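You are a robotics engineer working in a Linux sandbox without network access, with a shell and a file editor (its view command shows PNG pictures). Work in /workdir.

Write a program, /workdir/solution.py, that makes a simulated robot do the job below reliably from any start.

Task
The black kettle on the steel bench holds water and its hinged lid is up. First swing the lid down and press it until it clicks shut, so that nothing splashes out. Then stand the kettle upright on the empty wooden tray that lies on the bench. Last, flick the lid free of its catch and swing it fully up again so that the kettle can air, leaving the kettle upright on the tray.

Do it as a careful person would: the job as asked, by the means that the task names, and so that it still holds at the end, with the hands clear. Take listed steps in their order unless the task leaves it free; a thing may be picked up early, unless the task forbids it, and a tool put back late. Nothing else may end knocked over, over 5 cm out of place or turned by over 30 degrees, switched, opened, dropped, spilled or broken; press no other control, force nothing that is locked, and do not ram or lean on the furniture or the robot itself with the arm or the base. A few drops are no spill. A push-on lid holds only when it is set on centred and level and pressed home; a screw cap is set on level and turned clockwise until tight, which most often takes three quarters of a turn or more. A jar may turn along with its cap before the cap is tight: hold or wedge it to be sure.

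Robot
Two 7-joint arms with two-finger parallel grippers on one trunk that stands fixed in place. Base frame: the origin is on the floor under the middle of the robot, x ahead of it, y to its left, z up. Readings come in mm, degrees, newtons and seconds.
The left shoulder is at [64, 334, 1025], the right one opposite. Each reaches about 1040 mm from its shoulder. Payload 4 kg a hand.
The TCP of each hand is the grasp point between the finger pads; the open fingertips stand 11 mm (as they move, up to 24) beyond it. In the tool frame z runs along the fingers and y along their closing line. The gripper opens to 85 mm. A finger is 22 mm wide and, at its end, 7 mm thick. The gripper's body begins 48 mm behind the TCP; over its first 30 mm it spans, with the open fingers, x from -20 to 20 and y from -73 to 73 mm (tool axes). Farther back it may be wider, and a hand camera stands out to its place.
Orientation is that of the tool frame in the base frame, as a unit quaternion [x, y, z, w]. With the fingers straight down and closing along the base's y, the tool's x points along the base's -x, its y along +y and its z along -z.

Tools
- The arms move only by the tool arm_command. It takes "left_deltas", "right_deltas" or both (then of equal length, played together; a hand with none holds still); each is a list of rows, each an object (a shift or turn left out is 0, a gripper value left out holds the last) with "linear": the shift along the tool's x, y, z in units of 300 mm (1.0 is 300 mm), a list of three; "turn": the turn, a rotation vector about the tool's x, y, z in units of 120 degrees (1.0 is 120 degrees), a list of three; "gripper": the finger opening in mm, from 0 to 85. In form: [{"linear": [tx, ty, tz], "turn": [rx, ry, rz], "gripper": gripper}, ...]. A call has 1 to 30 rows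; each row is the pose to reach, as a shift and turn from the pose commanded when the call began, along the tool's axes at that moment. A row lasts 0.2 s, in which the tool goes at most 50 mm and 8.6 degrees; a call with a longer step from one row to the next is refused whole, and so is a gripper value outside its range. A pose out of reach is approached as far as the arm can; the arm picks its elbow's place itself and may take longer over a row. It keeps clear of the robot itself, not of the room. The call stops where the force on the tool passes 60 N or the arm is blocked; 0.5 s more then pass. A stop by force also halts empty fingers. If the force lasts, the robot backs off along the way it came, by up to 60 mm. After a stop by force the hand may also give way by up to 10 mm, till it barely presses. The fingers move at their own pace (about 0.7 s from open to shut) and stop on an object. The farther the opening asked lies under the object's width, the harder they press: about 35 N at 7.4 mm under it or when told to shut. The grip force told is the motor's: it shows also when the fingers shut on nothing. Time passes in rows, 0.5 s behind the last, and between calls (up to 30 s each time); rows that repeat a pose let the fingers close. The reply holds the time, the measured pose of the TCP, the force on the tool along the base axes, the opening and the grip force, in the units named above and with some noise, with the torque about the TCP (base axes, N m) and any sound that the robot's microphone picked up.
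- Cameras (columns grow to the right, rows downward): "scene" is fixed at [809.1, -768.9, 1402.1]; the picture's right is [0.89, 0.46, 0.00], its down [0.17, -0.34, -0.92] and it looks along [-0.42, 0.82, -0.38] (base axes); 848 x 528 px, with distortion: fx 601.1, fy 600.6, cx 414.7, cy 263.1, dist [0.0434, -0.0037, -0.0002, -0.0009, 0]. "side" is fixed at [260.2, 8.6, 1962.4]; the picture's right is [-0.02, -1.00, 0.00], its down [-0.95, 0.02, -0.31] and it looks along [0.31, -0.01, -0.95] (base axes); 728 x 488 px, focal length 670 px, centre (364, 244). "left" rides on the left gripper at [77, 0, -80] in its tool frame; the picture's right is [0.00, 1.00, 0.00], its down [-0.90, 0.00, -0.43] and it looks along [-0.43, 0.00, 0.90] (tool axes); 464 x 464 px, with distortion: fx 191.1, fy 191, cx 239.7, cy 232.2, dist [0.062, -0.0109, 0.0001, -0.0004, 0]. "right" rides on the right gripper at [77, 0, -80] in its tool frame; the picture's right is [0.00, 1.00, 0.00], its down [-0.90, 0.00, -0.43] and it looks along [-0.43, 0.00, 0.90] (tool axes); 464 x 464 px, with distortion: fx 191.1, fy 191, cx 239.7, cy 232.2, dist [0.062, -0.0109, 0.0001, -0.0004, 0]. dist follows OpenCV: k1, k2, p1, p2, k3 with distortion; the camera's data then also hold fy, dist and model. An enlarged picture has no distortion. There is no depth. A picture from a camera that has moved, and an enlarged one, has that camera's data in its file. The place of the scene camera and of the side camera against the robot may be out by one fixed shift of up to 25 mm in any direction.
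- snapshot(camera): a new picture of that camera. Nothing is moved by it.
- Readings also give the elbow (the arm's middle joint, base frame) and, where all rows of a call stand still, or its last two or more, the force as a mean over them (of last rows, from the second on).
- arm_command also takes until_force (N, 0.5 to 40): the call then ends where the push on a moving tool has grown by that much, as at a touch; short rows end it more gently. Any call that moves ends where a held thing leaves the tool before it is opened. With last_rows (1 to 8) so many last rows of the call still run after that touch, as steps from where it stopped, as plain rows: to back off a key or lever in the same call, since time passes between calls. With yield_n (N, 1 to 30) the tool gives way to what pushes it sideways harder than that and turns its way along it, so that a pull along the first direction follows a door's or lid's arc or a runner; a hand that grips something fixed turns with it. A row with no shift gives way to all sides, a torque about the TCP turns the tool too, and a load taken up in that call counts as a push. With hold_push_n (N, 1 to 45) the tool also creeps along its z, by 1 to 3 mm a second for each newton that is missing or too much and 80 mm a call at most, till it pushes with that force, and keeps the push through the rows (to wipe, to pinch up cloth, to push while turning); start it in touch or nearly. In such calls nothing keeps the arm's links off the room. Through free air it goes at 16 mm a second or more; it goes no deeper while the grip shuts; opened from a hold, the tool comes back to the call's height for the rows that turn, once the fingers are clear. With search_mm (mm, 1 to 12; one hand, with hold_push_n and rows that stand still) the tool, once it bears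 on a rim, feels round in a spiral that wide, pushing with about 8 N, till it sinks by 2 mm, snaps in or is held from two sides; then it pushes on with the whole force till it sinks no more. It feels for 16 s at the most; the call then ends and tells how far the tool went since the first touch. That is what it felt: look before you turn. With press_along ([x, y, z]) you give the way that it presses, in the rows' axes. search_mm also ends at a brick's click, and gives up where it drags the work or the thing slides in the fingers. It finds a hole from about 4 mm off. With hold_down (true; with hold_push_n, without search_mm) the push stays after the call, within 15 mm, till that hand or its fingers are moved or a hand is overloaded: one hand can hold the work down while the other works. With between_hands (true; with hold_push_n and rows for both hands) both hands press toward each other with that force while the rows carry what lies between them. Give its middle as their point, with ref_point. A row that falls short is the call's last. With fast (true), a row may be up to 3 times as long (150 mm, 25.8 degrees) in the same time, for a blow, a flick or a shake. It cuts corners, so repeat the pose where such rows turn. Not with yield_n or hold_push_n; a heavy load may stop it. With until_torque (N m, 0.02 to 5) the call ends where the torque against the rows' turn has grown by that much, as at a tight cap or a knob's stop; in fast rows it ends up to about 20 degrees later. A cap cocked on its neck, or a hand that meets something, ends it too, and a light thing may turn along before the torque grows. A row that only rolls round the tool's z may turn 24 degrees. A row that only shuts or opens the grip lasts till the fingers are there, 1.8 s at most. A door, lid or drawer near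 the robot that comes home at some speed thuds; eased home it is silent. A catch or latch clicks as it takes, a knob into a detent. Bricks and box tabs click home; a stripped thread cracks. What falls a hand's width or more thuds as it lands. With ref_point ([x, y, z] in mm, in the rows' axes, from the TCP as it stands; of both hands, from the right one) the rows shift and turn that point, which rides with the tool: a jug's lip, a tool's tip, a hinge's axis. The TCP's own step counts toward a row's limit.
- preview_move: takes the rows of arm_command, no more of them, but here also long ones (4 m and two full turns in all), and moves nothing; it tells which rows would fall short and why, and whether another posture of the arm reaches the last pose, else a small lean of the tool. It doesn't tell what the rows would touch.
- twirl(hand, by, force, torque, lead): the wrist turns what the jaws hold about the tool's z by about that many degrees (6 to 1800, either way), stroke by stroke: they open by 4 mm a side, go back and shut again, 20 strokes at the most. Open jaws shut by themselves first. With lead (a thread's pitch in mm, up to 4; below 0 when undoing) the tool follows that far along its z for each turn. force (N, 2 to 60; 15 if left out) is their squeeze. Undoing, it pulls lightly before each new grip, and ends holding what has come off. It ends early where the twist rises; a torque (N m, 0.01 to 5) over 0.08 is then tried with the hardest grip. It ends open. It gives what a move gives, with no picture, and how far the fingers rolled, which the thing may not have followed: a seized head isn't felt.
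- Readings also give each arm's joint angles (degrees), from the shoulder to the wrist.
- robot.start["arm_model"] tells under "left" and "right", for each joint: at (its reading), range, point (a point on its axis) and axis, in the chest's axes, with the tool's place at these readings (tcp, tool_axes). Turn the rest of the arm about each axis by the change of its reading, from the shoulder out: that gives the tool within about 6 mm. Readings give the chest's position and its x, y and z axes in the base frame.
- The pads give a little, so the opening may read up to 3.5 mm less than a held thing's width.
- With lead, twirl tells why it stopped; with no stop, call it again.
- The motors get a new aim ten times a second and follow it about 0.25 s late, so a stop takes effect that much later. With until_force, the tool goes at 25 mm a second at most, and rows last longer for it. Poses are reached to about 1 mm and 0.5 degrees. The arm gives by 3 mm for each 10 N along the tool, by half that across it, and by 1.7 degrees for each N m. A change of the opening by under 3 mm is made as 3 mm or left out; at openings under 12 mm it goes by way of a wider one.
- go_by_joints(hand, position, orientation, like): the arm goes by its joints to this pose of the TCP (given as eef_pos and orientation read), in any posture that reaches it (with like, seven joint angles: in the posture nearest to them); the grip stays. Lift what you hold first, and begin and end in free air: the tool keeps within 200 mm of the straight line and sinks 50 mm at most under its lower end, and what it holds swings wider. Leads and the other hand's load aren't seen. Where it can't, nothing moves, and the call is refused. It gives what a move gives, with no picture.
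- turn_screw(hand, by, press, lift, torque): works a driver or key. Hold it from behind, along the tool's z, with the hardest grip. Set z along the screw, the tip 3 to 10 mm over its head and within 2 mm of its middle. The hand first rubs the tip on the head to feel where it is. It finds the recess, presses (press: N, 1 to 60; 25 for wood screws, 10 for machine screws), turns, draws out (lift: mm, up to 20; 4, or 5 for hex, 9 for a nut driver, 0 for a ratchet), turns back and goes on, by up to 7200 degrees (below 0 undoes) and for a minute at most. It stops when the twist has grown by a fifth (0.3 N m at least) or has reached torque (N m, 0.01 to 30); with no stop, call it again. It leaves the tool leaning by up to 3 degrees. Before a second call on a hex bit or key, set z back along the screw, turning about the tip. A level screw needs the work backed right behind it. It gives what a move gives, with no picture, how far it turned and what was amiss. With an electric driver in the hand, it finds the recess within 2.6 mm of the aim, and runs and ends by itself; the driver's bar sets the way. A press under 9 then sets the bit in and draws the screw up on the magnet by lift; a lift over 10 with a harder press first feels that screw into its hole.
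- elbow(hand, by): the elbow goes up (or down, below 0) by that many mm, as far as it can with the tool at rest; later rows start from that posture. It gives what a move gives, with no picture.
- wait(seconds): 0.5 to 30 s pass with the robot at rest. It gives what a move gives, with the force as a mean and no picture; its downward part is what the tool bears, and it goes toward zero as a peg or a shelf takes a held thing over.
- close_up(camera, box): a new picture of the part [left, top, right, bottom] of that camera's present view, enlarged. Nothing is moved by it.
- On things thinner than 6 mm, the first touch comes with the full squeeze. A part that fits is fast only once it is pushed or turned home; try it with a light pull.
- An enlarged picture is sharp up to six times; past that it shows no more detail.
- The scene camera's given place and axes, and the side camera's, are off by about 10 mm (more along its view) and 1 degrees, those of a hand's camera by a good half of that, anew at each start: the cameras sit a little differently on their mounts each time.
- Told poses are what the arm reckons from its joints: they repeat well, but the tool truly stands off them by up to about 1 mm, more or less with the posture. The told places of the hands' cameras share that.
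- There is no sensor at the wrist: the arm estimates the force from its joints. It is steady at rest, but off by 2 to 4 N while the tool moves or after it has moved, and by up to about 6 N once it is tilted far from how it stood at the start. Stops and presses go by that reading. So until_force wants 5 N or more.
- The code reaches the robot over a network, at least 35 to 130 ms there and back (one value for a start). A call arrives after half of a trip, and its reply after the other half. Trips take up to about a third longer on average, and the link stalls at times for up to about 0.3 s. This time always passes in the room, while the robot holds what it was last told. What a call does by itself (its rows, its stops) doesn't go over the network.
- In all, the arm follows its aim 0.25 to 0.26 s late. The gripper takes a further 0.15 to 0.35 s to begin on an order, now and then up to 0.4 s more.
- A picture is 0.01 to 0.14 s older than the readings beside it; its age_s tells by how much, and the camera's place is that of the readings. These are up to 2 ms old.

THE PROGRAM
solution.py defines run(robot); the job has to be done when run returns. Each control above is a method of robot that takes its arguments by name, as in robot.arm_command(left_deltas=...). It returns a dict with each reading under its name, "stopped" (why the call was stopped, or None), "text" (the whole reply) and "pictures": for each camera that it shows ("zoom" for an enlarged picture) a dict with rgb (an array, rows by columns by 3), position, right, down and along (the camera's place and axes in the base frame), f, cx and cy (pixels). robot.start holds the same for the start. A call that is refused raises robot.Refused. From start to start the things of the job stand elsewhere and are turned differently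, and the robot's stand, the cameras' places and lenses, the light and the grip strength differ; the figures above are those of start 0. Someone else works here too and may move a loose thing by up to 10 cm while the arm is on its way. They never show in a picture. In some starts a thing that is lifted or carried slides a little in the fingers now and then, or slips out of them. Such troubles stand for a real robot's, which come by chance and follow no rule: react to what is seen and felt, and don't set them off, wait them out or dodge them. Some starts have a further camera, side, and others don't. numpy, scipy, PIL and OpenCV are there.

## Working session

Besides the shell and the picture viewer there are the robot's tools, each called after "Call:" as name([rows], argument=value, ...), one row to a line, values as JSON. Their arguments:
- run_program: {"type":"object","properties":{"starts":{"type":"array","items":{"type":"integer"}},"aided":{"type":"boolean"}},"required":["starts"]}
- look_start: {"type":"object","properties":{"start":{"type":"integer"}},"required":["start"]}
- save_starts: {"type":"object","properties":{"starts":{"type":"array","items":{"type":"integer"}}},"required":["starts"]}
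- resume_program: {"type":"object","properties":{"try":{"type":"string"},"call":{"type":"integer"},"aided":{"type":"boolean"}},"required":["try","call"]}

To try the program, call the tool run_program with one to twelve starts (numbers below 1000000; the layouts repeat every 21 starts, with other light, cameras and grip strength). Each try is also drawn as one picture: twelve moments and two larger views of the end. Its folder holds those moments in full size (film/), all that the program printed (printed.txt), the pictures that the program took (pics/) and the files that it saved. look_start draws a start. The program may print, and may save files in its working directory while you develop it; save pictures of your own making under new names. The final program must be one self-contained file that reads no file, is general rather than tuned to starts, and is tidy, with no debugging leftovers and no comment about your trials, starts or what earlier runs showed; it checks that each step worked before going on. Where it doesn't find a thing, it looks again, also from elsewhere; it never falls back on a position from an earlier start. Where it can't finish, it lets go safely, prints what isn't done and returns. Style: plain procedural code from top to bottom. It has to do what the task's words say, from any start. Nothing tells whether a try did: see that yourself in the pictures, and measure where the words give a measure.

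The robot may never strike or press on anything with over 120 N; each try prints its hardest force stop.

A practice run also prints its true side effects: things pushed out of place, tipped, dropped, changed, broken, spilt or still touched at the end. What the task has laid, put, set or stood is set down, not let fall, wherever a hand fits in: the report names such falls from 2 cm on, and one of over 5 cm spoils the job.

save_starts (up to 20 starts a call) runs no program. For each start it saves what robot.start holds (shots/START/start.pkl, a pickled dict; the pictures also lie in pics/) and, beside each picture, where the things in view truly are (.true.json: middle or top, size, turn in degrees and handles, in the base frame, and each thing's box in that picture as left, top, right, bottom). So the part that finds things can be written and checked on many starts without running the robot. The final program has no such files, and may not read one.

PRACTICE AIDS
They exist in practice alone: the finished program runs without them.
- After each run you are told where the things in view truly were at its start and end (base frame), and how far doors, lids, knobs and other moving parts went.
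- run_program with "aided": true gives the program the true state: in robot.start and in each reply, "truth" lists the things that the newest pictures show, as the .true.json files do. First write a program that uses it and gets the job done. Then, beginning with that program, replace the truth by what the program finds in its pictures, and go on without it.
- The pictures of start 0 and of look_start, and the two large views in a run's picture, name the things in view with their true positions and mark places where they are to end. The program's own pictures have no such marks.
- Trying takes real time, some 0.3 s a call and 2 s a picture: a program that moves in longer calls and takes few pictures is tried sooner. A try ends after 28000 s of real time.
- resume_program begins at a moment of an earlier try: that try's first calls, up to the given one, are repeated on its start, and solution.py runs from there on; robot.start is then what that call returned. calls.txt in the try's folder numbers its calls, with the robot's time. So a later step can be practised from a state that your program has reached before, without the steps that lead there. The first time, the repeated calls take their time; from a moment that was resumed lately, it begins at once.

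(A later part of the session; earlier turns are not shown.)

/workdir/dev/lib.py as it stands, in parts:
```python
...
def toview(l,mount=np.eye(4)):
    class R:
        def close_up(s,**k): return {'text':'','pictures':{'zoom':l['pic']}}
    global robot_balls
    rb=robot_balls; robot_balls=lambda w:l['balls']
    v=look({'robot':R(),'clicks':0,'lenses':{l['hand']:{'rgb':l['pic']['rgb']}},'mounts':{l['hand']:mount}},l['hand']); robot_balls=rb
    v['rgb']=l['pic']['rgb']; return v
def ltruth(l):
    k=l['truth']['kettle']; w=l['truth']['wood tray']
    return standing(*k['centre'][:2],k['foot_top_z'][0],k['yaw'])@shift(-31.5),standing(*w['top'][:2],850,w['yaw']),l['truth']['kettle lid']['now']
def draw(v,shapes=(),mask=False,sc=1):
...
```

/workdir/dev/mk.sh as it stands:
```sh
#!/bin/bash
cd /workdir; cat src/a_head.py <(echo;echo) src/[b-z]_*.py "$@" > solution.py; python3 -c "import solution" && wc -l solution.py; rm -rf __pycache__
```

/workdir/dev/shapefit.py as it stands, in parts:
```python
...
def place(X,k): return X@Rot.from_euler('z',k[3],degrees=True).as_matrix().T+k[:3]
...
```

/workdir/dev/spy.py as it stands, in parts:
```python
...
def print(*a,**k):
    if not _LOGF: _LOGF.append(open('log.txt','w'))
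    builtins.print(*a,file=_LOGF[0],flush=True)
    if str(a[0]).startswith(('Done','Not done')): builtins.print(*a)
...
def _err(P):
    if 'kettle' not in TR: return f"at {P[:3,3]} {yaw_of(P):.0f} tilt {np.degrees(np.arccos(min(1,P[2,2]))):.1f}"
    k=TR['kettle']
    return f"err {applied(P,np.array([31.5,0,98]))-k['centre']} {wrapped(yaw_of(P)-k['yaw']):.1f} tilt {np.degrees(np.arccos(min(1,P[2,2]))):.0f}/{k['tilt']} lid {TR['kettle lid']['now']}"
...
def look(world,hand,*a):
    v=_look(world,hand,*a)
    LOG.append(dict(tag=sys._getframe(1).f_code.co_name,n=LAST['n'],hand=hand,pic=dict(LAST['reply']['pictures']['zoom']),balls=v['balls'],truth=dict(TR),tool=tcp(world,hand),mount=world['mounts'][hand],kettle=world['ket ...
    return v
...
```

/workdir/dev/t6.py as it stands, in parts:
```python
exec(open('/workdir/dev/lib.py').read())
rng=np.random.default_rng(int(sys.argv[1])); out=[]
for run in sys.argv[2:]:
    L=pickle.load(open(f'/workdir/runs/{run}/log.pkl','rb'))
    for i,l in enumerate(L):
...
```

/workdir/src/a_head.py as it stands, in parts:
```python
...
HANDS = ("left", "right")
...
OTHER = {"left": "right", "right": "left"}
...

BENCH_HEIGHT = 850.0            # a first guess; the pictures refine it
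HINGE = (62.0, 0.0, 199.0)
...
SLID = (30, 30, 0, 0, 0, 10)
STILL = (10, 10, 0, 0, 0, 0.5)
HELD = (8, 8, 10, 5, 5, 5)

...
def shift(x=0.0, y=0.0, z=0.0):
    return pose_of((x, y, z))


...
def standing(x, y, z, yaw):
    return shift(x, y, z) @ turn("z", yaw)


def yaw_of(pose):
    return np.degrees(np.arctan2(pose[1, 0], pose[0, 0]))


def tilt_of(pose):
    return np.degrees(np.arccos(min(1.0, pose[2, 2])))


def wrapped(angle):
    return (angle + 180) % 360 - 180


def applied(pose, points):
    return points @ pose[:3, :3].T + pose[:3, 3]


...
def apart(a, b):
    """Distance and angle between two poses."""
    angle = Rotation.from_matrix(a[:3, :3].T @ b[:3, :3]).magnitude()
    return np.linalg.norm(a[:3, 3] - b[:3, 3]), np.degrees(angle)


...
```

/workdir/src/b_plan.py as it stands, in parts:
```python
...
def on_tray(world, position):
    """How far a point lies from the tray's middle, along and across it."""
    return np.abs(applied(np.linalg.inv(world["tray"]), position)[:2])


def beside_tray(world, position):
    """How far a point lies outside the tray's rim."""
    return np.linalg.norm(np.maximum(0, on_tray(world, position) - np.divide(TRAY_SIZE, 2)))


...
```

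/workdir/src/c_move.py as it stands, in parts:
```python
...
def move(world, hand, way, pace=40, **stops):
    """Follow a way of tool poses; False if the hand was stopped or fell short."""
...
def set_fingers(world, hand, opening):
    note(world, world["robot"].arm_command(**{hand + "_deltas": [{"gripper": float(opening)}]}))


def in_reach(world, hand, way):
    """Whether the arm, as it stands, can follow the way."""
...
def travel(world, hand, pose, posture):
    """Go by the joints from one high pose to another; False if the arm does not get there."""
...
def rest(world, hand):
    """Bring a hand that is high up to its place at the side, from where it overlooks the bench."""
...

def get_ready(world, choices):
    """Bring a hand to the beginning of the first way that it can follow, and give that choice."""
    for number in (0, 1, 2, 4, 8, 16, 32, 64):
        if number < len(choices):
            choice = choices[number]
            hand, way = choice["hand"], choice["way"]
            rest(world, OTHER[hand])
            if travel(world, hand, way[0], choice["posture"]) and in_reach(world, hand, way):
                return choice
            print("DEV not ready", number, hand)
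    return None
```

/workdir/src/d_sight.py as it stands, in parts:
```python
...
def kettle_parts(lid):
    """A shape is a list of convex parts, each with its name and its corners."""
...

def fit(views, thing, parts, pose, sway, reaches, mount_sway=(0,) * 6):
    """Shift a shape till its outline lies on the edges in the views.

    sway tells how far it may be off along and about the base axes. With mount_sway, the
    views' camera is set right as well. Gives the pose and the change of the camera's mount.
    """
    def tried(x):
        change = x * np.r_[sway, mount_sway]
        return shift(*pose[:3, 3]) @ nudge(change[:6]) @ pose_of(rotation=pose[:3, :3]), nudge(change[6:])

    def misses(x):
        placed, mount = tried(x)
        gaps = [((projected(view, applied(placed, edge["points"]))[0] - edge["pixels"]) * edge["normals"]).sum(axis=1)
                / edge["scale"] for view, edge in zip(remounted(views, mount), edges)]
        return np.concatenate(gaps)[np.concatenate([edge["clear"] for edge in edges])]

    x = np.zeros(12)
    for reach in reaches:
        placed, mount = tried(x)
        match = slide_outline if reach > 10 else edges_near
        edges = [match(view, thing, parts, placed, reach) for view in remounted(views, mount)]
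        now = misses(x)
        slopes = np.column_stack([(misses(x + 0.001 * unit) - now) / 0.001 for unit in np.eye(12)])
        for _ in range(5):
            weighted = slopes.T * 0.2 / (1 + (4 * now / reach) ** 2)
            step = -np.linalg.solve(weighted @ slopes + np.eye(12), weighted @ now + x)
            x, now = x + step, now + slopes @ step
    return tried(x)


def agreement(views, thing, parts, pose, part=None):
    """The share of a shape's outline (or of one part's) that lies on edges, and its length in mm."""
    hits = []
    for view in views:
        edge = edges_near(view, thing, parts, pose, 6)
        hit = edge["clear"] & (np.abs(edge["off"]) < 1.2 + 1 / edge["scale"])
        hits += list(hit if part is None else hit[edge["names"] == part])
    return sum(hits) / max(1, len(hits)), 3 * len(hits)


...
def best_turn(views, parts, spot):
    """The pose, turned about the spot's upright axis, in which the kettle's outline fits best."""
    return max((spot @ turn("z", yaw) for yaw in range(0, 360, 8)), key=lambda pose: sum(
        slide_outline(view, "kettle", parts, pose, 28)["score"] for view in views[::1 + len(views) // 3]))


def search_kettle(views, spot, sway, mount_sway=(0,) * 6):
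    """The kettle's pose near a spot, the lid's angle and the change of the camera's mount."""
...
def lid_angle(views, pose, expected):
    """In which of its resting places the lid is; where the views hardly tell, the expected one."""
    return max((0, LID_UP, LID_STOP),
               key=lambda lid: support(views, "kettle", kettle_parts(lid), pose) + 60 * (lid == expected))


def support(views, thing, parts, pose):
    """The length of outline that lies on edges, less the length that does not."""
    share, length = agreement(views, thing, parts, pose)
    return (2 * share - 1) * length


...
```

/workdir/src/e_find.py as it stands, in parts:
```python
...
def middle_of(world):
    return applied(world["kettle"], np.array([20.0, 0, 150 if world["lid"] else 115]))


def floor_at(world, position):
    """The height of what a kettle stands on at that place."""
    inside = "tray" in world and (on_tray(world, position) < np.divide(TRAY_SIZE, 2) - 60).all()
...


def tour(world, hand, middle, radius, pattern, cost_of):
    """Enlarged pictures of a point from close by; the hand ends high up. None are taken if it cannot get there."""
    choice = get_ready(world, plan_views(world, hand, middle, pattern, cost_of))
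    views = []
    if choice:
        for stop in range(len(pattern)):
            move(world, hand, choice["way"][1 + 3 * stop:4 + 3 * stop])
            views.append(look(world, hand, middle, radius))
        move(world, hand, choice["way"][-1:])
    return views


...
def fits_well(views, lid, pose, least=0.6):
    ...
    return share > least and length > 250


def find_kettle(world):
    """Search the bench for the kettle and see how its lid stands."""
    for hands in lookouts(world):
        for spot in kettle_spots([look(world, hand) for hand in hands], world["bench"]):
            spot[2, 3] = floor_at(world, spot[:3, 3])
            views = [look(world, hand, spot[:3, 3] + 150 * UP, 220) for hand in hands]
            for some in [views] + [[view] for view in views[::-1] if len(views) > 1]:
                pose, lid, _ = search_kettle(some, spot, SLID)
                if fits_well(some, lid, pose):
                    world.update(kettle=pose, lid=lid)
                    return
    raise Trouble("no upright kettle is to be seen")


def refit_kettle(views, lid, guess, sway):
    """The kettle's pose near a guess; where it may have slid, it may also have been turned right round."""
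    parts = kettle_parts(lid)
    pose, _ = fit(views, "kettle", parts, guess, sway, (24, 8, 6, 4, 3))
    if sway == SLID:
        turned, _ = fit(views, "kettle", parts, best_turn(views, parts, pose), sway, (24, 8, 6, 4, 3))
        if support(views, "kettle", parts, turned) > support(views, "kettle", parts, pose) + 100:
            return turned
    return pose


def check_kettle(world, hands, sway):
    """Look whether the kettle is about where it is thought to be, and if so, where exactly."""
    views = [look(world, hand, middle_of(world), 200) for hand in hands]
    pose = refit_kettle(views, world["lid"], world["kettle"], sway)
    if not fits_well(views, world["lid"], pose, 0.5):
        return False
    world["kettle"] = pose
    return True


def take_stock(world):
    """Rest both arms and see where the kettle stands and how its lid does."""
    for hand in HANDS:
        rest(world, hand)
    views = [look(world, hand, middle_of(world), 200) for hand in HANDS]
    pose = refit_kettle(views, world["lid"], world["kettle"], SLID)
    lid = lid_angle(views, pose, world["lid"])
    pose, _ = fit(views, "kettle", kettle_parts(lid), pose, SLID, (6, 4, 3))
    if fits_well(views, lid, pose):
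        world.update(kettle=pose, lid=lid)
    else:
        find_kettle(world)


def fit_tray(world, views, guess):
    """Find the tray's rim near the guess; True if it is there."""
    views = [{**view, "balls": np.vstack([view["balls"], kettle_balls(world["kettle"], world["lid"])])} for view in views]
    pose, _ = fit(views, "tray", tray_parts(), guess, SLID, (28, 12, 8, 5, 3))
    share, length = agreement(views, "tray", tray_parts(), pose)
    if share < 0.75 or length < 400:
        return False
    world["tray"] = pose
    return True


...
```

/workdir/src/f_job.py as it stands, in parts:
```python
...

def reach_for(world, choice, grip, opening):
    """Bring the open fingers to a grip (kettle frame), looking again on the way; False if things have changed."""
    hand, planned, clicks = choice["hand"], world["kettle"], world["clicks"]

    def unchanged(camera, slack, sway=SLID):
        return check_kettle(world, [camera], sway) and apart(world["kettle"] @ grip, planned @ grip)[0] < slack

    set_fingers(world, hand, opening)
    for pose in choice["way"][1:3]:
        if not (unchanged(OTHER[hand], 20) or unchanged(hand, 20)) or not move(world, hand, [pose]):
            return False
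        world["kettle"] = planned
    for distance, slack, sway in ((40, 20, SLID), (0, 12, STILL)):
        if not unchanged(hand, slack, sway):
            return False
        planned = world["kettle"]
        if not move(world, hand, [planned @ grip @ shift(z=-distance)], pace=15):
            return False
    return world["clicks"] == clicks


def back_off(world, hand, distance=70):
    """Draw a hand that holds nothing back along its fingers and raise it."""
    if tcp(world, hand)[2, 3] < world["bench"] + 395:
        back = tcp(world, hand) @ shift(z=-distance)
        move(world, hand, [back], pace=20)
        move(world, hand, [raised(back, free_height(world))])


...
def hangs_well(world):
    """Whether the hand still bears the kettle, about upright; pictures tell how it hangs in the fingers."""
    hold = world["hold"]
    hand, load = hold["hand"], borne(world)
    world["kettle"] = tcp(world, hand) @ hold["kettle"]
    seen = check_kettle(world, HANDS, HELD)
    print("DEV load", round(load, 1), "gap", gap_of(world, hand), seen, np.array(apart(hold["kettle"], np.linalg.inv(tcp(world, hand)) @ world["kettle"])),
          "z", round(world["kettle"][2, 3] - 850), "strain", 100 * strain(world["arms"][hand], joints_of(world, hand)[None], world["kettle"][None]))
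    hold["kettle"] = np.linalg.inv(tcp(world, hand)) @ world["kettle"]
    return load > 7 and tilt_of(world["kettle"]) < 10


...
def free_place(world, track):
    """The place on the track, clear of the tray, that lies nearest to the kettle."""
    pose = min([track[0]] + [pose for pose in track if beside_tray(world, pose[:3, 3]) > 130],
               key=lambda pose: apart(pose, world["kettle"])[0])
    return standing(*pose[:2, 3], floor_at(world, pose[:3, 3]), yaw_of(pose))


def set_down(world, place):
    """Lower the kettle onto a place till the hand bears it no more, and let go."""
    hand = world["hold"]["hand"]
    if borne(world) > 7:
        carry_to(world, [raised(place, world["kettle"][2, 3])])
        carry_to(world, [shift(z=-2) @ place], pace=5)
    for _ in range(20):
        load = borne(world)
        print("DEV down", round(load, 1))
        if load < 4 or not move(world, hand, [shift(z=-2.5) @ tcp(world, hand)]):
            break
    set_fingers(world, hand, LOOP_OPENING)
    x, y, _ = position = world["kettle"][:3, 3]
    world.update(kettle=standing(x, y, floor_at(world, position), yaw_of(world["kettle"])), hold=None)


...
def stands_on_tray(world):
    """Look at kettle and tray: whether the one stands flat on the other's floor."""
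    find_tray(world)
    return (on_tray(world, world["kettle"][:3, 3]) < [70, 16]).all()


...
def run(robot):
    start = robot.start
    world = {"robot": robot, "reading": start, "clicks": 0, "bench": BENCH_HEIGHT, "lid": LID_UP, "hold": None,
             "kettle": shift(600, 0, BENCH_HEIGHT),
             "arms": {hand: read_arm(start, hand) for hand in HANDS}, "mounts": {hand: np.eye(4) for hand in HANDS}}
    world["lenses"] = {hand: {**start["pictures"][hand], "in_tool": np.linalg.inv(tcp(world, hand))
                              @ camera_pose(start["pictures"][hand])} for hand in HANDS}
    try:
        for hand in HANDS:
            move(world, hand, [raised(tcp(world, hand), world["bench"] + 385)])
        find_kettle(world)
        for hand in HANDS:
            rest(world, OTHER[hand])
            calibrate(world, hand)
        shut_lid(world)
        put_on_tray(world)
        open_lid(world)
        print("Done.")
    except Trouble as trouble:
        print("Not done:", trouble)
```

View /workdir/pics/z.png

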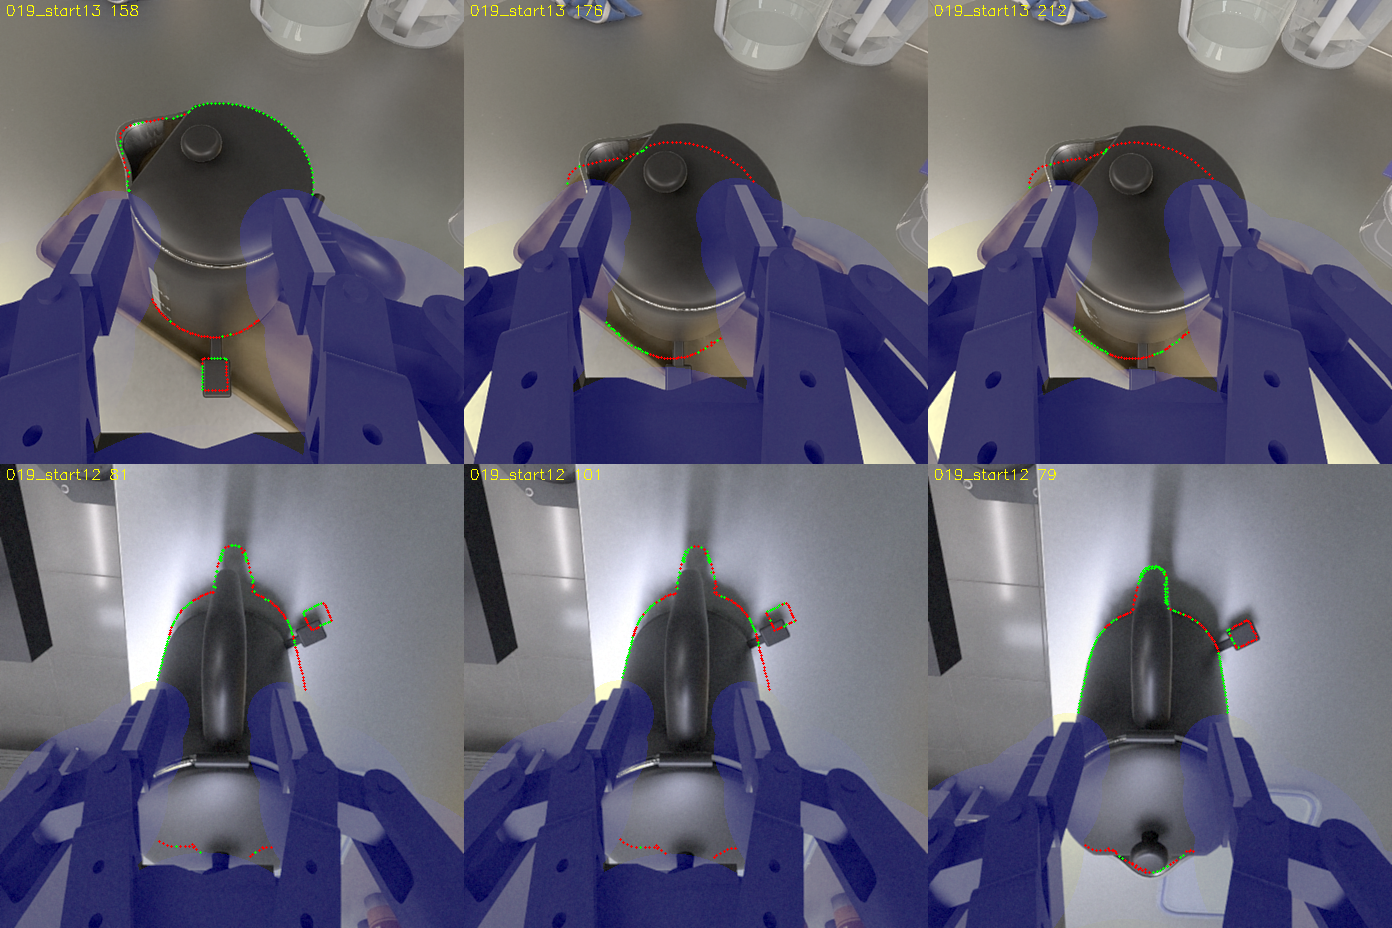

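```bash
cd /workdir && head -40 runs/019_start14/log.txt | cut -c1-160; echo; grep -h "take_ b" runs/01[6-9]_*/log.txt | awk '{print $4,$5,$7,$8,$9,$10,$11,$12}' | tr -d '[]' | sort -k2 | head -70; grep -n "go_by_joints" runs/019_start14/calls.txt | head -20 | cut -c1-300
```

```text
  10 find_ b BAD 0.41/2076 h0.44/270 err [ 5.2 -8.4  0. ] -0.9 tilt 0/0 lid 74.9
  10 find_ r ok 0.78/954 h0.56/27 err [ 2.4 -8.8  0. ] 0.4 tilt 0/0 lid 74.9
DEV refused left it found no way there; nothing moved
DEV not ready 0 left
DEV refused left it found no way there; nothing moved
DEV not ready 1 left
DEV refused left it found no way there; nothing moved
DEV not ready 2 left
DEV refused left it found no way there; nothing moved
DEV not ready 4 left
DEV refused left it found no way there; nothing moved
DEV not ready 8 left
DEV refused left it found no way there; nothing moved
DEV not ready 16 left
DEV lid right 6.9 [ 0.8 -0.5 -0.3]
  43 check l ok 0.87/1092 h0.99/231 err [-0.  -2.9  0. ] -0.1 tilt 0/0 lid 74.9
  45 check l ok 0.88/1089 h0.99/231 err [ 0.  -2.8  0. ] -0.1 tilt 0/0 lid 74.9
  47 check r ok 0.83/852 h0.93/258 err [ 0.9 -0.1  0. ] -0.2 tilt 0/0 lid 74.9
  49 check r ok 0.79/759 h0.83/216 err [0.7 0.8 0. ] -0.2 tilt 0/0 lid 74.9
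DEV knob gap 23.7 16.4
   >> 52 99.6 ['heard: click']
   >> 53 101.0 ["stopped in row 4 (right hand): the force on the tool changed by as much as was asked; the commanded pose now lies on the row's lin"]
  60 take_ b ok 0.86/1773 h0.94/369 err [ 0.3 -2.5  0. ] -0.4 tilt 0/0 lid -0.0
DEV shut True 1 0
  63 tray l True [ 0.2 -1. ]
DEV carry right 70 14.5 [ 0.  -0.9 -0.3] [601.2 181.  856. ]
  68 check l ok 0.85/912 h0.95/237 err [ 0.2 -3.1  0. ] -0.5 tilt 0/0 lid -0.0
  70 check l ok 0.85/756 h0.96/240 err [ 0.3 -3.   0. ] -0.5 tilt 0/0 lid -0.0
  72 check r ok 0.85/1017 h0.89/390 err [ 0.8 -0.1  0. ] -0.7 tilt 0/0 lid -0.0
  74 check r ok 0.84/561 h0.84/264 err [ 1.6 -1.   0. ] -0.4 tilt 0/0 lid -0.0
DEV handle gap 46.4 21.2
  81 check b ok 0.89/861 h0.93/291 err [ 0.3 -0.7  2.1] 0.3 tilt 2/3 lid -0.0
DEV load 16.2 gap 46.4 True [1.9 0.7] z 50 strain [77.6]
  85 check b ok 0.90/885 h0.91/99 err [-0.2  0.1  2.7] 0.1 tilt 1/1 lid -0.0
DEV load 14.1 gap 46.8 True [5.2 1.9] z 44 strain [77.5]
  89 check b ok 0.86/1011 h0.86/279 err [-0.2  0.4  2.4] 0.1 tilt 1/1 lid -0.0
DEV load 14.1 gap 47.2 True [3.5 1.1] z 42 strain [85.2]
  90 tray l True [-0. -1.]
  93 check b ok 0.87/999 h0.88/276 err [-0.3  0.3  2.4] 0.0 tilt 1/1 lid -0.0
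DEV load 14.2 gap 47.2 True [0.6 0.2] z 42 strain [85.3]

ok 0.65/2442 err 1.4 3.7 0.  0.8
ok 0.66/2166 err -0.2 0.8 0.  1.0
ok 0.66/2784 err -2.9 3.6 0.  -0.4
ok 0.67/1746 err -1.6 1.3 0.  0.5
ok 0.67/1755 err -1.6 1.4 0.  0.5
ok 0.68/1755 err -1.6 1.5 0.  0.6
ok 0.68/2451 err 2.6 2.6 0.  0.3
ok 0.68/2505 err -3.6 3.3 0.  -1.3
ok 0.68/2997 err 0.9 5.2 0.  -0.5
ok 0.75/1821 err -1. 0.5 0.  0.2
ok 0.76/1818 err -0.9 0.4 0.  0.3
ok 0.76/1818 err -1. 0.3 0.  0.3
ok 0.76/1821 err -0.9 0.4 0.  0.3
ok 0.76/1821 err -1. 0.5 0.  0.3
ok 0.76/1824 err -0.6 -0. 0.  0.3
ok 0.77/2142 err -0.4 2.5 0.  -0.0
ok 0.78/1812 err -0.9 4.9 0.  0.4
ok 0.79/2085 err -0.2 -0.7 0.  0.1
ok 0.81/2391 err -0.3 1.7 0.  -0.4
ok 0.83/2052 err 0.7 1.6 0.  -0.2
ok 0.83/2058 err -0.5 -0.8 0.  0.3
ok 0.83/2733 err -0.7 1.4 -0.  -0.5
ok 0.84/2382 err -1.7 -0.7 0.  -0.4
ok 0.84/2478 err 0.3 1.6 0.  0.2
ok 0.85/1992 err -1.4 -0.4 0.  0.7
ok 0.86/1773 err  0.3 -2.5 0. 
ok 0.86/2343 err -1.8 -0. 0.  -0.4
ok 0.86/2409 err -0.8 -1.1 0.  -0.0
ok 0.87/2166 err  0.2 -0.6 0. 
ok 0.88/2865 err -1.4 -0.4 0.  -0.2
ok 0.89/2523 err  0.4 -0.1 0. 
ok 0.90/1791 err -1. 0.6 0.  -0.1
3:3 7.8 s go_by_joints
5:5 15.9 s go_by_joints
11:11 27.4 s go_by_joints
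23:23 49.4 s go_by_joints
25:25 54.8 s go_by_joints
37:37 78.8 s go_by_joints
39:39 85.3 s go_by_joints
57:57 108.6 s go_by_joints
64:64 120.2 s go_by_joints
107:107 177.3 s go_by_joints
114:114 184.2 s go_by_joints
131:131 209.2 s go_by_joints
```

```bash
cd /workdir && cat > dev/t7.py <<'EOF'
exec(open('/workdir/dev/lib.py').read())
import inspect
src=open('/workdir/src/d_sight.py').read()
f=src[src.index('def fit(views'):src.index('def agreement')]
f=f.replace("weighted = slopes.T * 0.2 /","weighted = slopes.T * W(views,edges) /")
exec(f)
def mkW(D):
    def W(views,edges):
        return 0.2*np.concatenate([np.minimum(1,(D*e['scale']/v['f'])**2)[e['clear']] for v,e in zip(views,edges)])
    return W
res={}
rng=np.random.default_rng(0)
for d in sorted(glob.glob('/workdir/runs/01[6-9]_*')):
    if not os.path.exists(d+'/log.pkl'): continue
    L=pickle.load(open(d+'/log.pkl','rb'))
    seen=set()
    for a,b in zip(L,L[1:]):
        if b['n']!=a['n']+1 or a['hand']!='left' or b['hand']!='right' or 'fit' not in b or 'kettle' not in b['truth']: continue
        k=b['truth']['kettle']; held=k['centre'][2]>960
        if np.allclose(a['mount'],np.eye(4)): continue
        key=(tuple(k['centre']),b['lid'])
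        if key in seen: continue
        seen.add(key)
        V=[toview(a,a['mount']),toview(b,b['mount'])]
        lid=b['truth']['kettle lid']['now']
        for D in (2000,450,300):
            W=mkW(D)
            P,_=fit(V,'kettle',kettle_parts(lid),b['kettle'] if held else b['fit'],HELD if held else SLID,(24,8,6,4,3))
            e=applied(P,np.array([31.5,0,98]))-k['centre']
            res.setdefault((held,D),[]).append([np.hypot(*e[:2]),abs(e[2]),abs(wrapped(yaw_of(P)-k['yaw'])),abs(tilt_of(P)-k['tilt'])])
for k,v in res.items():
    v=np.array(v); print(k,len(v),'mean',v.mean(0).round(2).tolist(),'max',v.max(0))
EOF
time python3 dev/t7.py
```

```text
(False, 2000) 64 mean [2.63, 0.0, 0.81, 0.0] max [7.6 0.  9.8 0. ]
(False, 450) 64 mean [2.43, 0.0, 0.79, 0.0] max [7.5 0.  9.7 0. ]
(False, 300) 64 mean [2.42, 0.0, 0.79, 0.0] max [7.4 0.  9.6 0. ]
(True, 2000) 50 mean [2.06, 1.28, 0.42, 0.51] max [5.9 4.6 1.1 1.3]
(True, 450) 50 mean [2.03, 1.3, 0.47, 0.55] max [6.  4.6 2.6 1.4]
(True, 300) 50 mean [1.92, 1.35, 0.52, 0.65] max [8.7 4.4 2.7 1.8]
real	0m22.341s
user	0m21.605s
sys	0m0.465s
```

```bash
cd /workdir && cp -r src src_019 && python3 - <<'EOF'
import re
def sub(f,a,b):
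    s=open(f).read(); assert s.count(a)==1,(f,a,s.count(a)); open(f,'w').write(s.replace(a,b))
def subfn(f,name,nxt,new):
    s=open(f).read(); i=s.index('def '+name+'('); j=s.index(nxt,i) if nxt else len(s); open(f,'w').write(s[:i]+new+s[j:])
sub('src/a_head.py','BENCH_HEIGHT = 850.0            # a first guess; the pictures refine it','BENCH_HEIGHT = 850.0')
sub('src/a_head.py','''STILL = (10, 10, 0, 0, 0, 0.5)
''','''STILL = (3, 3, 0, 0, 0, 0.5)
TIPPED = (30, 30, 10, 6, 6, 10)
''')
subfn('src/c_move.py','get_ready',None,'''def get_ready(world, choices):
    """Bring a hand to the beginning of the best way that it can follow, and give that choice.

    Ways that begin like ones that have failed before are put back.
    """
    def doubt(choice):
        return sum(4 * np.exp(-3 * np.sum((choice["posture"] - failed["posture"]) ** 2) ** 0.5 / 2)
                   for failed in world["failed"] if failed["hand"] == choice["hand"])

    choices = list(choices)
    for _ in range(min(12, len(choices))):
        choice = choices.pop(np.argmin([choice["cost"] + doubt(choice) for choice in choices]))
        hand, way = choice["hand"], choice["way"]
        rest(world, OTHER[hand])
        if travel(world, hand, way[0], choice["posture"]) and in_reach(world, hand, way):
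            return choice
        print("DEV not ready", hand, round(choice["cost"], 1), np.degrees(choice["posture"]))
        world["failed"].append(choice)
    return None
''')
sub('src/c_move.py','''4 * np.exp(-3 * np.sum((choice["posture"] - failed["posture"]) ** 2) ** 0.5 / 2)''','''4 * np.exp(-np.abs(choice["posture"] - failed["posture"]).max())''')
subfn('src/e_find.py','refit_kettle','def fit_tray','''def refit_kettle(views, lid, guess, sway):
    """The kettle's pose near a guess; where it may have slid, it may also have been turned right round."""
    parts = kettle_parts(lid)
    guesses = [(guess, (6, 4, 3), 0), (guess, (24, 8, 6, 4, 3), 20)]
    if sway == SLID:
        guesses.append((best_turn(views, parts, guess), (24, 8, 6, 4, 3), 100))
    found = [(fit(views, "kettle", parts, pose, sway, reaches)[0], doubt) for pose, reaches, doubt in guesses]
    return max(found, key=lambda one: support(views, "kettle", parts, one[0]) - one[1])[0]


def check_kettle(world, sway, near_hand=None):
    """Look whether the kettle is about where it is thought to be, and if so, where exactly.

    The camera of a hand that is near has the last word.
    """
    views = [look(world, hand, middle_of(world), 200) for hand in HANDS]
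    pose = refit_kettle(views, world["lid"], world["kettle"], sway)
    if not fits_well(views, world["lid"], pose, 0.52):
        return False
    if near_hand:
        pose, _ = fit([views[HANDS.index(near_hand)]], "kettle", kettle_parts(world["lid"]), pose, STILL, (4, 3))
        print("DEV near", _err(pose))
    world["kettle"] = pose
    return True


def take_stock(world):
    """Rest both arms and see where the kettle stands and how its lid does."""
    for hand in HANDS:
        rest(world, hand)
    views = [look(world, hand, middle_of(world), 200) for hand in HANDS]
    pose = refit_kettle(views, world["lid"], upright(world, world["kettle"]), SLID)
    lid = lid_angle(views, pose, world["lid"])
    pose = settled(world, views, lid, pose)
    if fits_well(views, lid, pose):
        world.update(kettle=pose, lid=lid)
    else:
        find_kettle(world)


''')
sub('src/e_find.py','''def tour(''','''def upright(world, pose):
    """The pose of a kettle that stands flat at this place."""
    return standing(*pose[:2, 3], floor_at(world, pose[:3, 3]), yaw_of(pose))


def settled(world, views, lid, guess):
    """The pose of a kettle at rest: it stands flat, unless it clearly leans on the tray's rim."""
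    parts = kettle_parts(lid)
    flat, _ = fit(views, "kettle", parts, upright(world, guess), SLID, (6, 4, 3))
    if len(views) < 2 or "tray" not in world or beside_tray(world, flat[:3, 3]) > 100:
        return flat
    leaning, _ = fit(views, "kettle", parts, shift(z=8) @ flat, TIPPED, (24, 10, 8, 6, 4, 3))
    better = support(views, "kettle", parts, leaning) - support(views, "kettle", parts, flat)
    print("DEV lean", round(better), _err(leaning))
    return leaning if better > 200 and 3 < tilt_of(leaning) < 15 else flat


def tour(''')
sub('src/e_find.py','''                pose, lid, _ = search_kettle(some, spot, SLID)
''','''                pose, lid, _ = search_kettle(some, spot, SLID)
                pose = settled(world, some, lid, pose)
''')
subfn('src/f_job.py','reach_for','def back_off','''def reach_for(world, choice, grip, opening):
    """Bring the open fingers to a grip (kettle frame), looking again on the way; False if things have changed."""
    hand, way, planned, clicks = choice["hand"], choice["way"], world["kettle"] @ grip, world["clicks"]

    def unchanged(near_hand=None):
        return check_kettle(world, SLID, near_hand) and apart(world["kettle"] @ grip, planned)[0] < 20

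    set_fingers(world, hand, opening)
    if (unchanged() and move(world, hand, way[1:2])
            and unchanged() and move(world, hand, way[2:3])
            and unchanged(hand) and move(world, hand, [world["kettle"] @ grip @ shift(z=-40)], pace=15)
            and unchanged(hand) and move(world, hand, [world["kettle"] @ grip], pace=15)
            and world["clicks"] == clicks):
        return True
    print("DEV reach failed")
    world["failed"].append(choice)
    return False


''')
sub('src/f_job.py','check_kettle(world, HANDS, HELD)','check_kettle(world, HELD)')
sub('src/f_job.py','''               key=lambda pose: apart(pose, world["kettle"])[0])
    return standing(*pose[:2, 3], floor_at(world, pose[:3, 3]), yaw_of(pose))''','''               key=lambda pose: apart(pose, world["kettle"])[0])
    return upright(world, pose)''')
sub('src/f_job.py','''    x, y, _ = position = world["kettle"][:3, 3]
    world.update(kettle=standing(x, y, floor_at(world, position), yaw_of(world["kettle"])), hold=None)''','''    world.update(kettle=upright(world, world["kettle"]), hold=None)''')
sub('src/f_job.py','''    return (on_tray(world, world["kettle"][:3, 3]) < [70, 16]).all()''','''    return (on_tray(world, world["kettle"][:3, 3]) < [70, 16]).all() and tilt_of(world["kettle"]) < 3''')
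sub('src/f_job.py','''"hold": None,
''','''"hold": None,
             "failed": [],
''')
EOF
dev/mk.sh dev/spy.py
```

```text
1322 solution.py
```

Call:
run_program(starts=[13,17,18,19,20,33,35,25], aided=true)

```text
start 13: the program ran to its end; ended at 266 s after 190 calls; force stops 0; side effects: none; picture: runs/020_start13/film.png
truly, at the start (base frame, mm): kettle lid middle [749.0, -204.0, 1105.0], turned to 74.9 degrees (shut 0.0, open 82.0); kettle middle [745.0, -190.0, 948.0], turned -75.0 degrees; wood tray top [676.0, 251.0, 856.0], turned 106.0 degrees
truly, at the end (base frame, mm): kettle lid middle [689.0, 194.0, 1112.0], turned to 82.0 degrees (shut 0.0, open 82.0); kettle middle [683.0, 215.0, 954.0], turned -75.0 degrees; wood tray top [676.0, 251.0, 856.0], turned 106.0 degrees
truly, parts that move: kettle lid turns from 0 (shut) to 82 (open) degrees: 74.9 at the start, -0 to 82 on the way, 82 at the end; kettle switch turns from 0 (shut) to 14 (open) degrees: 0 at the start, 0 to 0 on the way, 0 at the end; middle bench drawer slides from 0 (shut) to 340 (open) mm: 0 at the start, 0 to 0 on the way, 0 at the end; right box clip turns from 0 (shut) to 198 (open) degrees: 197 at the start, 197 to 197 on the way, 197 at the end; left box clip turns from 0 (shut) to 198 (open) degrees: 197 at the start, 197 to 197 on the way, 197 at the end
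Done.

start 17: the program ran to its end; ended at 233 s after 166 calls; force stops 0; side effects: none; picture: runs/020_start17/film.png
truly, at the start (base frame, mm): kettle lid middle [703.0, -309.0, 1105.0], turned to 74.9 degrees (shut 0.0, open 82.0); kettle middle [718.0, -310.0, 948.0], turned 175.0 degrees; wood tray top [688.0, 119.0, 856.0], turned 76.0 degrees
truly, at the end (base frame, mm): kettle lid middle [633.0, 122.0, 1112.0], turned to 81.9 degrees (shut 0.0, open 82.0); kettle middle [655.0, 120.0, 954.0], turned 172.0 degrees; wood tray top [688.0, 119.0, 856.0], turned 76.0 degrees
truly, parts that move: kettle lid turns from 0 (shut) to 82 (open) degrees: 74.9 at the start, 0 to 82 on the way, 81.9 at the end; kettle switch turns from 0 (shut) to 14 (open) degrees: 0 at the start, 0 to 0 on the way, 0 at the end; right box clip turns from 0 (shut) to 198 (open) degrees: 197 at the start, 197 to 197 on the way, 197 at the end; middle bench drawer slides from 0 (shut) to 340 (open) mm: 0 at the start, 0 to 0 on the way, 0 at the end; left box clip turns from 0 (shut) to 198 (open) degrees: 197 at the start, 197 to 197 on the way, 197 at the end
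Done.

start 18: the program ran to its end; ended at 214 s after 147 calls; force stops 0; side effects: none; picture: runs/020_start18/film.png
truly, at the start (base frame, mm): kettle lid middle [721.0, -294.0, 1105.0], turned to 74.9 degrees (shut 0.0, open 82.0); kettle middle [730.0, -282.0, 948.0], turned -129.0 degrees; wood tray top [561.0, 162.0, 856.0], turned -100.0 degrees
truly, at the end (base frame, mm): kettle lid middle [560.0, 110.0, 1112.0], turned to 82.0 degrees (shut 0.0, open 82.0); kettle middle [559.0, 132.0, 954.0], turned -89.0 degrees; wood tray top [561.0, 162.0, 856.0], turned -100.0 degrees
truly, parts that move: kettle lid turns from 0 (shut) to 82 (open) degrees: 74.9 at the start, -0 to 82 on the way, 82 at the end; kettle switch turns from 0 (shut) to 14 (open) degrees: 0 at the start, 0 to 0 on the way, 0 at the end; middle bench drawer slides from 0 (shut) to 340 (open) mm: 0 at the start, 0 to 0 on the way, 0 at the end; right box clip turns from 0 (shut) to 198 (open) degrees: 197 at the start, 197 to 197 on the way, 197 at the end; right bench drawer slides from 0 (shut) to 340 (open) mm: 0 at the start, 0 to 0 on the way, 0 at the end
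Done.

start 19: the program ran to its end; ended at 217 s after 145 calls; force stops 0; side effects: none; picture: runs/020_start19/film.png
truly, at the start (base frame, mm): kettle lid middle [657.0, -258.0, 1105.0], turned to 74.9 degrees (shut 0.0, open 82.0); kettle middle [653.0, -272.0, 948.0], turned 72.0 degrees; wood tray top [606.0, 210.0, 856.0], turned -6.0 degrees
truly, at the end (base frame, mm): kettle lid middle [559.0, 232.0, 1112.0], turned to 81.9 degrees (shut 0.0, open 82.0); kettle middle [578.0, 222.0, 954.0], turned 150.0 degrees; wood tray top [606.0, 210.0, 856.0], turned -6.0 degrees
truly, parts that move: kettle lid turns from 0 (shut) to 82 (open) degrees: 74.9 at the start, 0 to 82 on the way, 81.9 at the end; kettle switch turns from 0 (shut) to 14 (open) degrees: 0 at the start, 0 to 0 on the way, 0 at the end; middle bench drawer slides from 0 (shut) to 340 (open) mm: 0 at the start, 0 to 0 on the way, 0 at the end; right box clip turns from 0 (shut) to 198 (open) degrees: 197 at the start, 197 to 197 on the way, 197 at the end
Done.

start 20: the program ran to its end; ended at 208 s after 142 calls; force stops 0; side effects: none; picture: runs/020_start20/film.png
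truly, at the start (base frame, mm): kettle lid middle [488.0, -275.0, 1105.0], turned to 74.9 degrees (shut 0.0, open 82.0); kettle middle [503.0, -279.0, 948.0], turned 165.0 degrees; wood tray top [696.0, 356.0, 856.0], turned 179.0 degrees
truly, at the end (base frame, mm): kettle lid middle [647.0, 330.0, 1112.0], turned to 81.8 degrees (shut 0.0, open 82.0); kettle middle [667.0, 339.0, 954.0], turned -156.0 degrees; wood tray top [696.0, 356.0, 856.0], turned 179.0 degrees
truly, parts that move: kettle lid turns from 0 (shut) to 82 (open) degrees: 74.9 at the start, -0 to 82 on the way, 81.8 at the end; kettle switch turns from 0 (shut) to 14 (open) degrees: 0 at the start, 0 to 0 on the way, 0 at the end; middle bench drawer slides from 0 (shut) to 340 (open) mm: 0 at the start, 0 to 0 on the way, 0 at the end; left bench drawer slides from 0 (shut) to 340 (open) mm: 0 at the start, 0 to 0 on the way, 0 at the end; left box clip turns from 0 (shut) to 198 (open) degrees: 197 at the start, 197 to 197 on the way, 197 at the end
Done.

start 33: the program ran to its end; ended at 246 s after 170 calls; force stops 0; side effects: none; picture: runs/020_start33/film.png
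truly, at the start (base frame, mm): kettle lid middle [496.0, -321.0, 1105.0], turned to 74.9 degrees (shut 0.0, open 82.0); kettle middle [498.0, -336.0, 948.0], turned 94.0 degrees; wood tray top [693.0, 292.0, 856.0], turned -173.0 degrees; wooden tray middle [693.0, 292.0, 861.0], turned -173.0 degrees
truly, at the end (base frame, mm): kettle lid middle [638.0, 287.0, 1112.0], turned to 81.8 degrees (shut 0.0, open 82.0); kettle middle [659.0, 289.0, 954.0], turned -175.0 degrees; wood tray top [693.0, 292.0, 856.0], turned -173.0 degrees
truly, parts that move: kettle lid turns from 0 (shut) to 82 (open) degrees: 74.9 at the start, 0 to 81.8 on the way, 81.8 at the end; kettle switch turns from 0 (shut) to 14 (open) degrees: 0 at the start, 0 to 0 on the way, 0 at the end; middle bench drawer slides from 0 (shut) to 340 (open) mm: 0 at the start, 0 to 0 on the way, 0 at the end; left bench drawer slides from 0 (shut) to 340 (open) mm: 0 at the start, 0 to 0 on the way, 0 at the end; left box clip turns from 0 (shut) to 198 (open) degrees: 197 at the start, 197 to 197 on the way, 197 at the end
Done.

start 35: the program ran to its end; ended at 219 s after 145 calls; force stops 0; side effects: none; picture: runs/020_start35/film.png
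truly, at the start (base frame, mm): kettle lid middle [628.0, -230.0, 1105.0], turned to 74.9 degrees (shut 0.0, open 82.0); kettle middle [624.0, -244.0, 948.0], turned 73.0 degrees; wood tray top [601.0, 182.0, 856.0], turned 46.0 degrees
truly, at the end (base frame, mm): kettle lid middle [560.0, 214.0, 1112.0], turned to 82.0 degrees (shut 0.0, open 82.0); kettle middle [577.0, 201.0, 954.0], turned 143.0 degrees; wood tray top [601.0, 182.0, 856.0], turned 46.0 degrees
truly, parts that move: kettle lid turns from 0 (shut) to 82 (open) degrees: 74.9 at the start, 0 to 82 on the way, 82 at the end; middle bench drawer slides from 0 (shut) to 340 (open) mm: 0 at the start, 0 to 0 on the way, 0 at the end; kettle switch turns from 0 (shut) to 14 (open) degrees: 0 at the start, 0 to 0 on the way, 0 at the end; right box clip turns from 0 (shut) to 198 (open) degrees: 197 at the start, 197 to 197 on the way, 197 at the end; left box clip turns from 0 (shut) to 198 (open) degrees: 197 at the start, 197 to 197 on the way, 197 at the end
Done.

start 25: the program ran to its end; ended at 228 s after 169 calls; force stops 0; side effects: none; picture: runs/020_start25/film.png
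truly, at the start (base frame, mm): kettle lid middle [616.0, -191.0, 1105.0], turned to 74.9 degrees (shut 0.0, open 82.0); kettle middle [619.0, -177.0, 948.0], turned -104.0 degrees; wood tray top [590.0, 172.0, 856.0], turned -21.0 degrees; kettle switch middle [519.0, -178.0, 872.0], turned to 0.0 degrees (shut 0.0, open 14.0)
truly, at the end (base frame, mm): kettle lid middle [538.0, 184.0, 1112.0], turned to 82.0 degrees (shut 0.0, open 82.0); kettle middle [559.0, 179.0, 954.0], turned 166.0 degrees; wood tray top [590.0, 172.0, 856.0], turned -21.0 degrees
truly, parts that move: kettle lid turns from 0 (shut) to 82 (open) degrees: 74.9 at the start, -0 to 82 on the way, 82 at the end; kettle switch turns from 0 (shut) to 14 (open) degrees: 0 at the start, 0 to 0 on the way, 0 at the end; middle bench drawer slides from 0 (shut) to 340 (open) mm: 0 at the start, 0 to 0 on the way, 0 at the end; right box clip turns from 0 (shut) to 198 (open) degrees: 197 at the start, 197 to 197 on the way, 197 at the end; left box clip turns from 0 (shut) to 198 (open) degrees: 197 at the start, 197 to 197 on the way, 197 at the end
Done.
```

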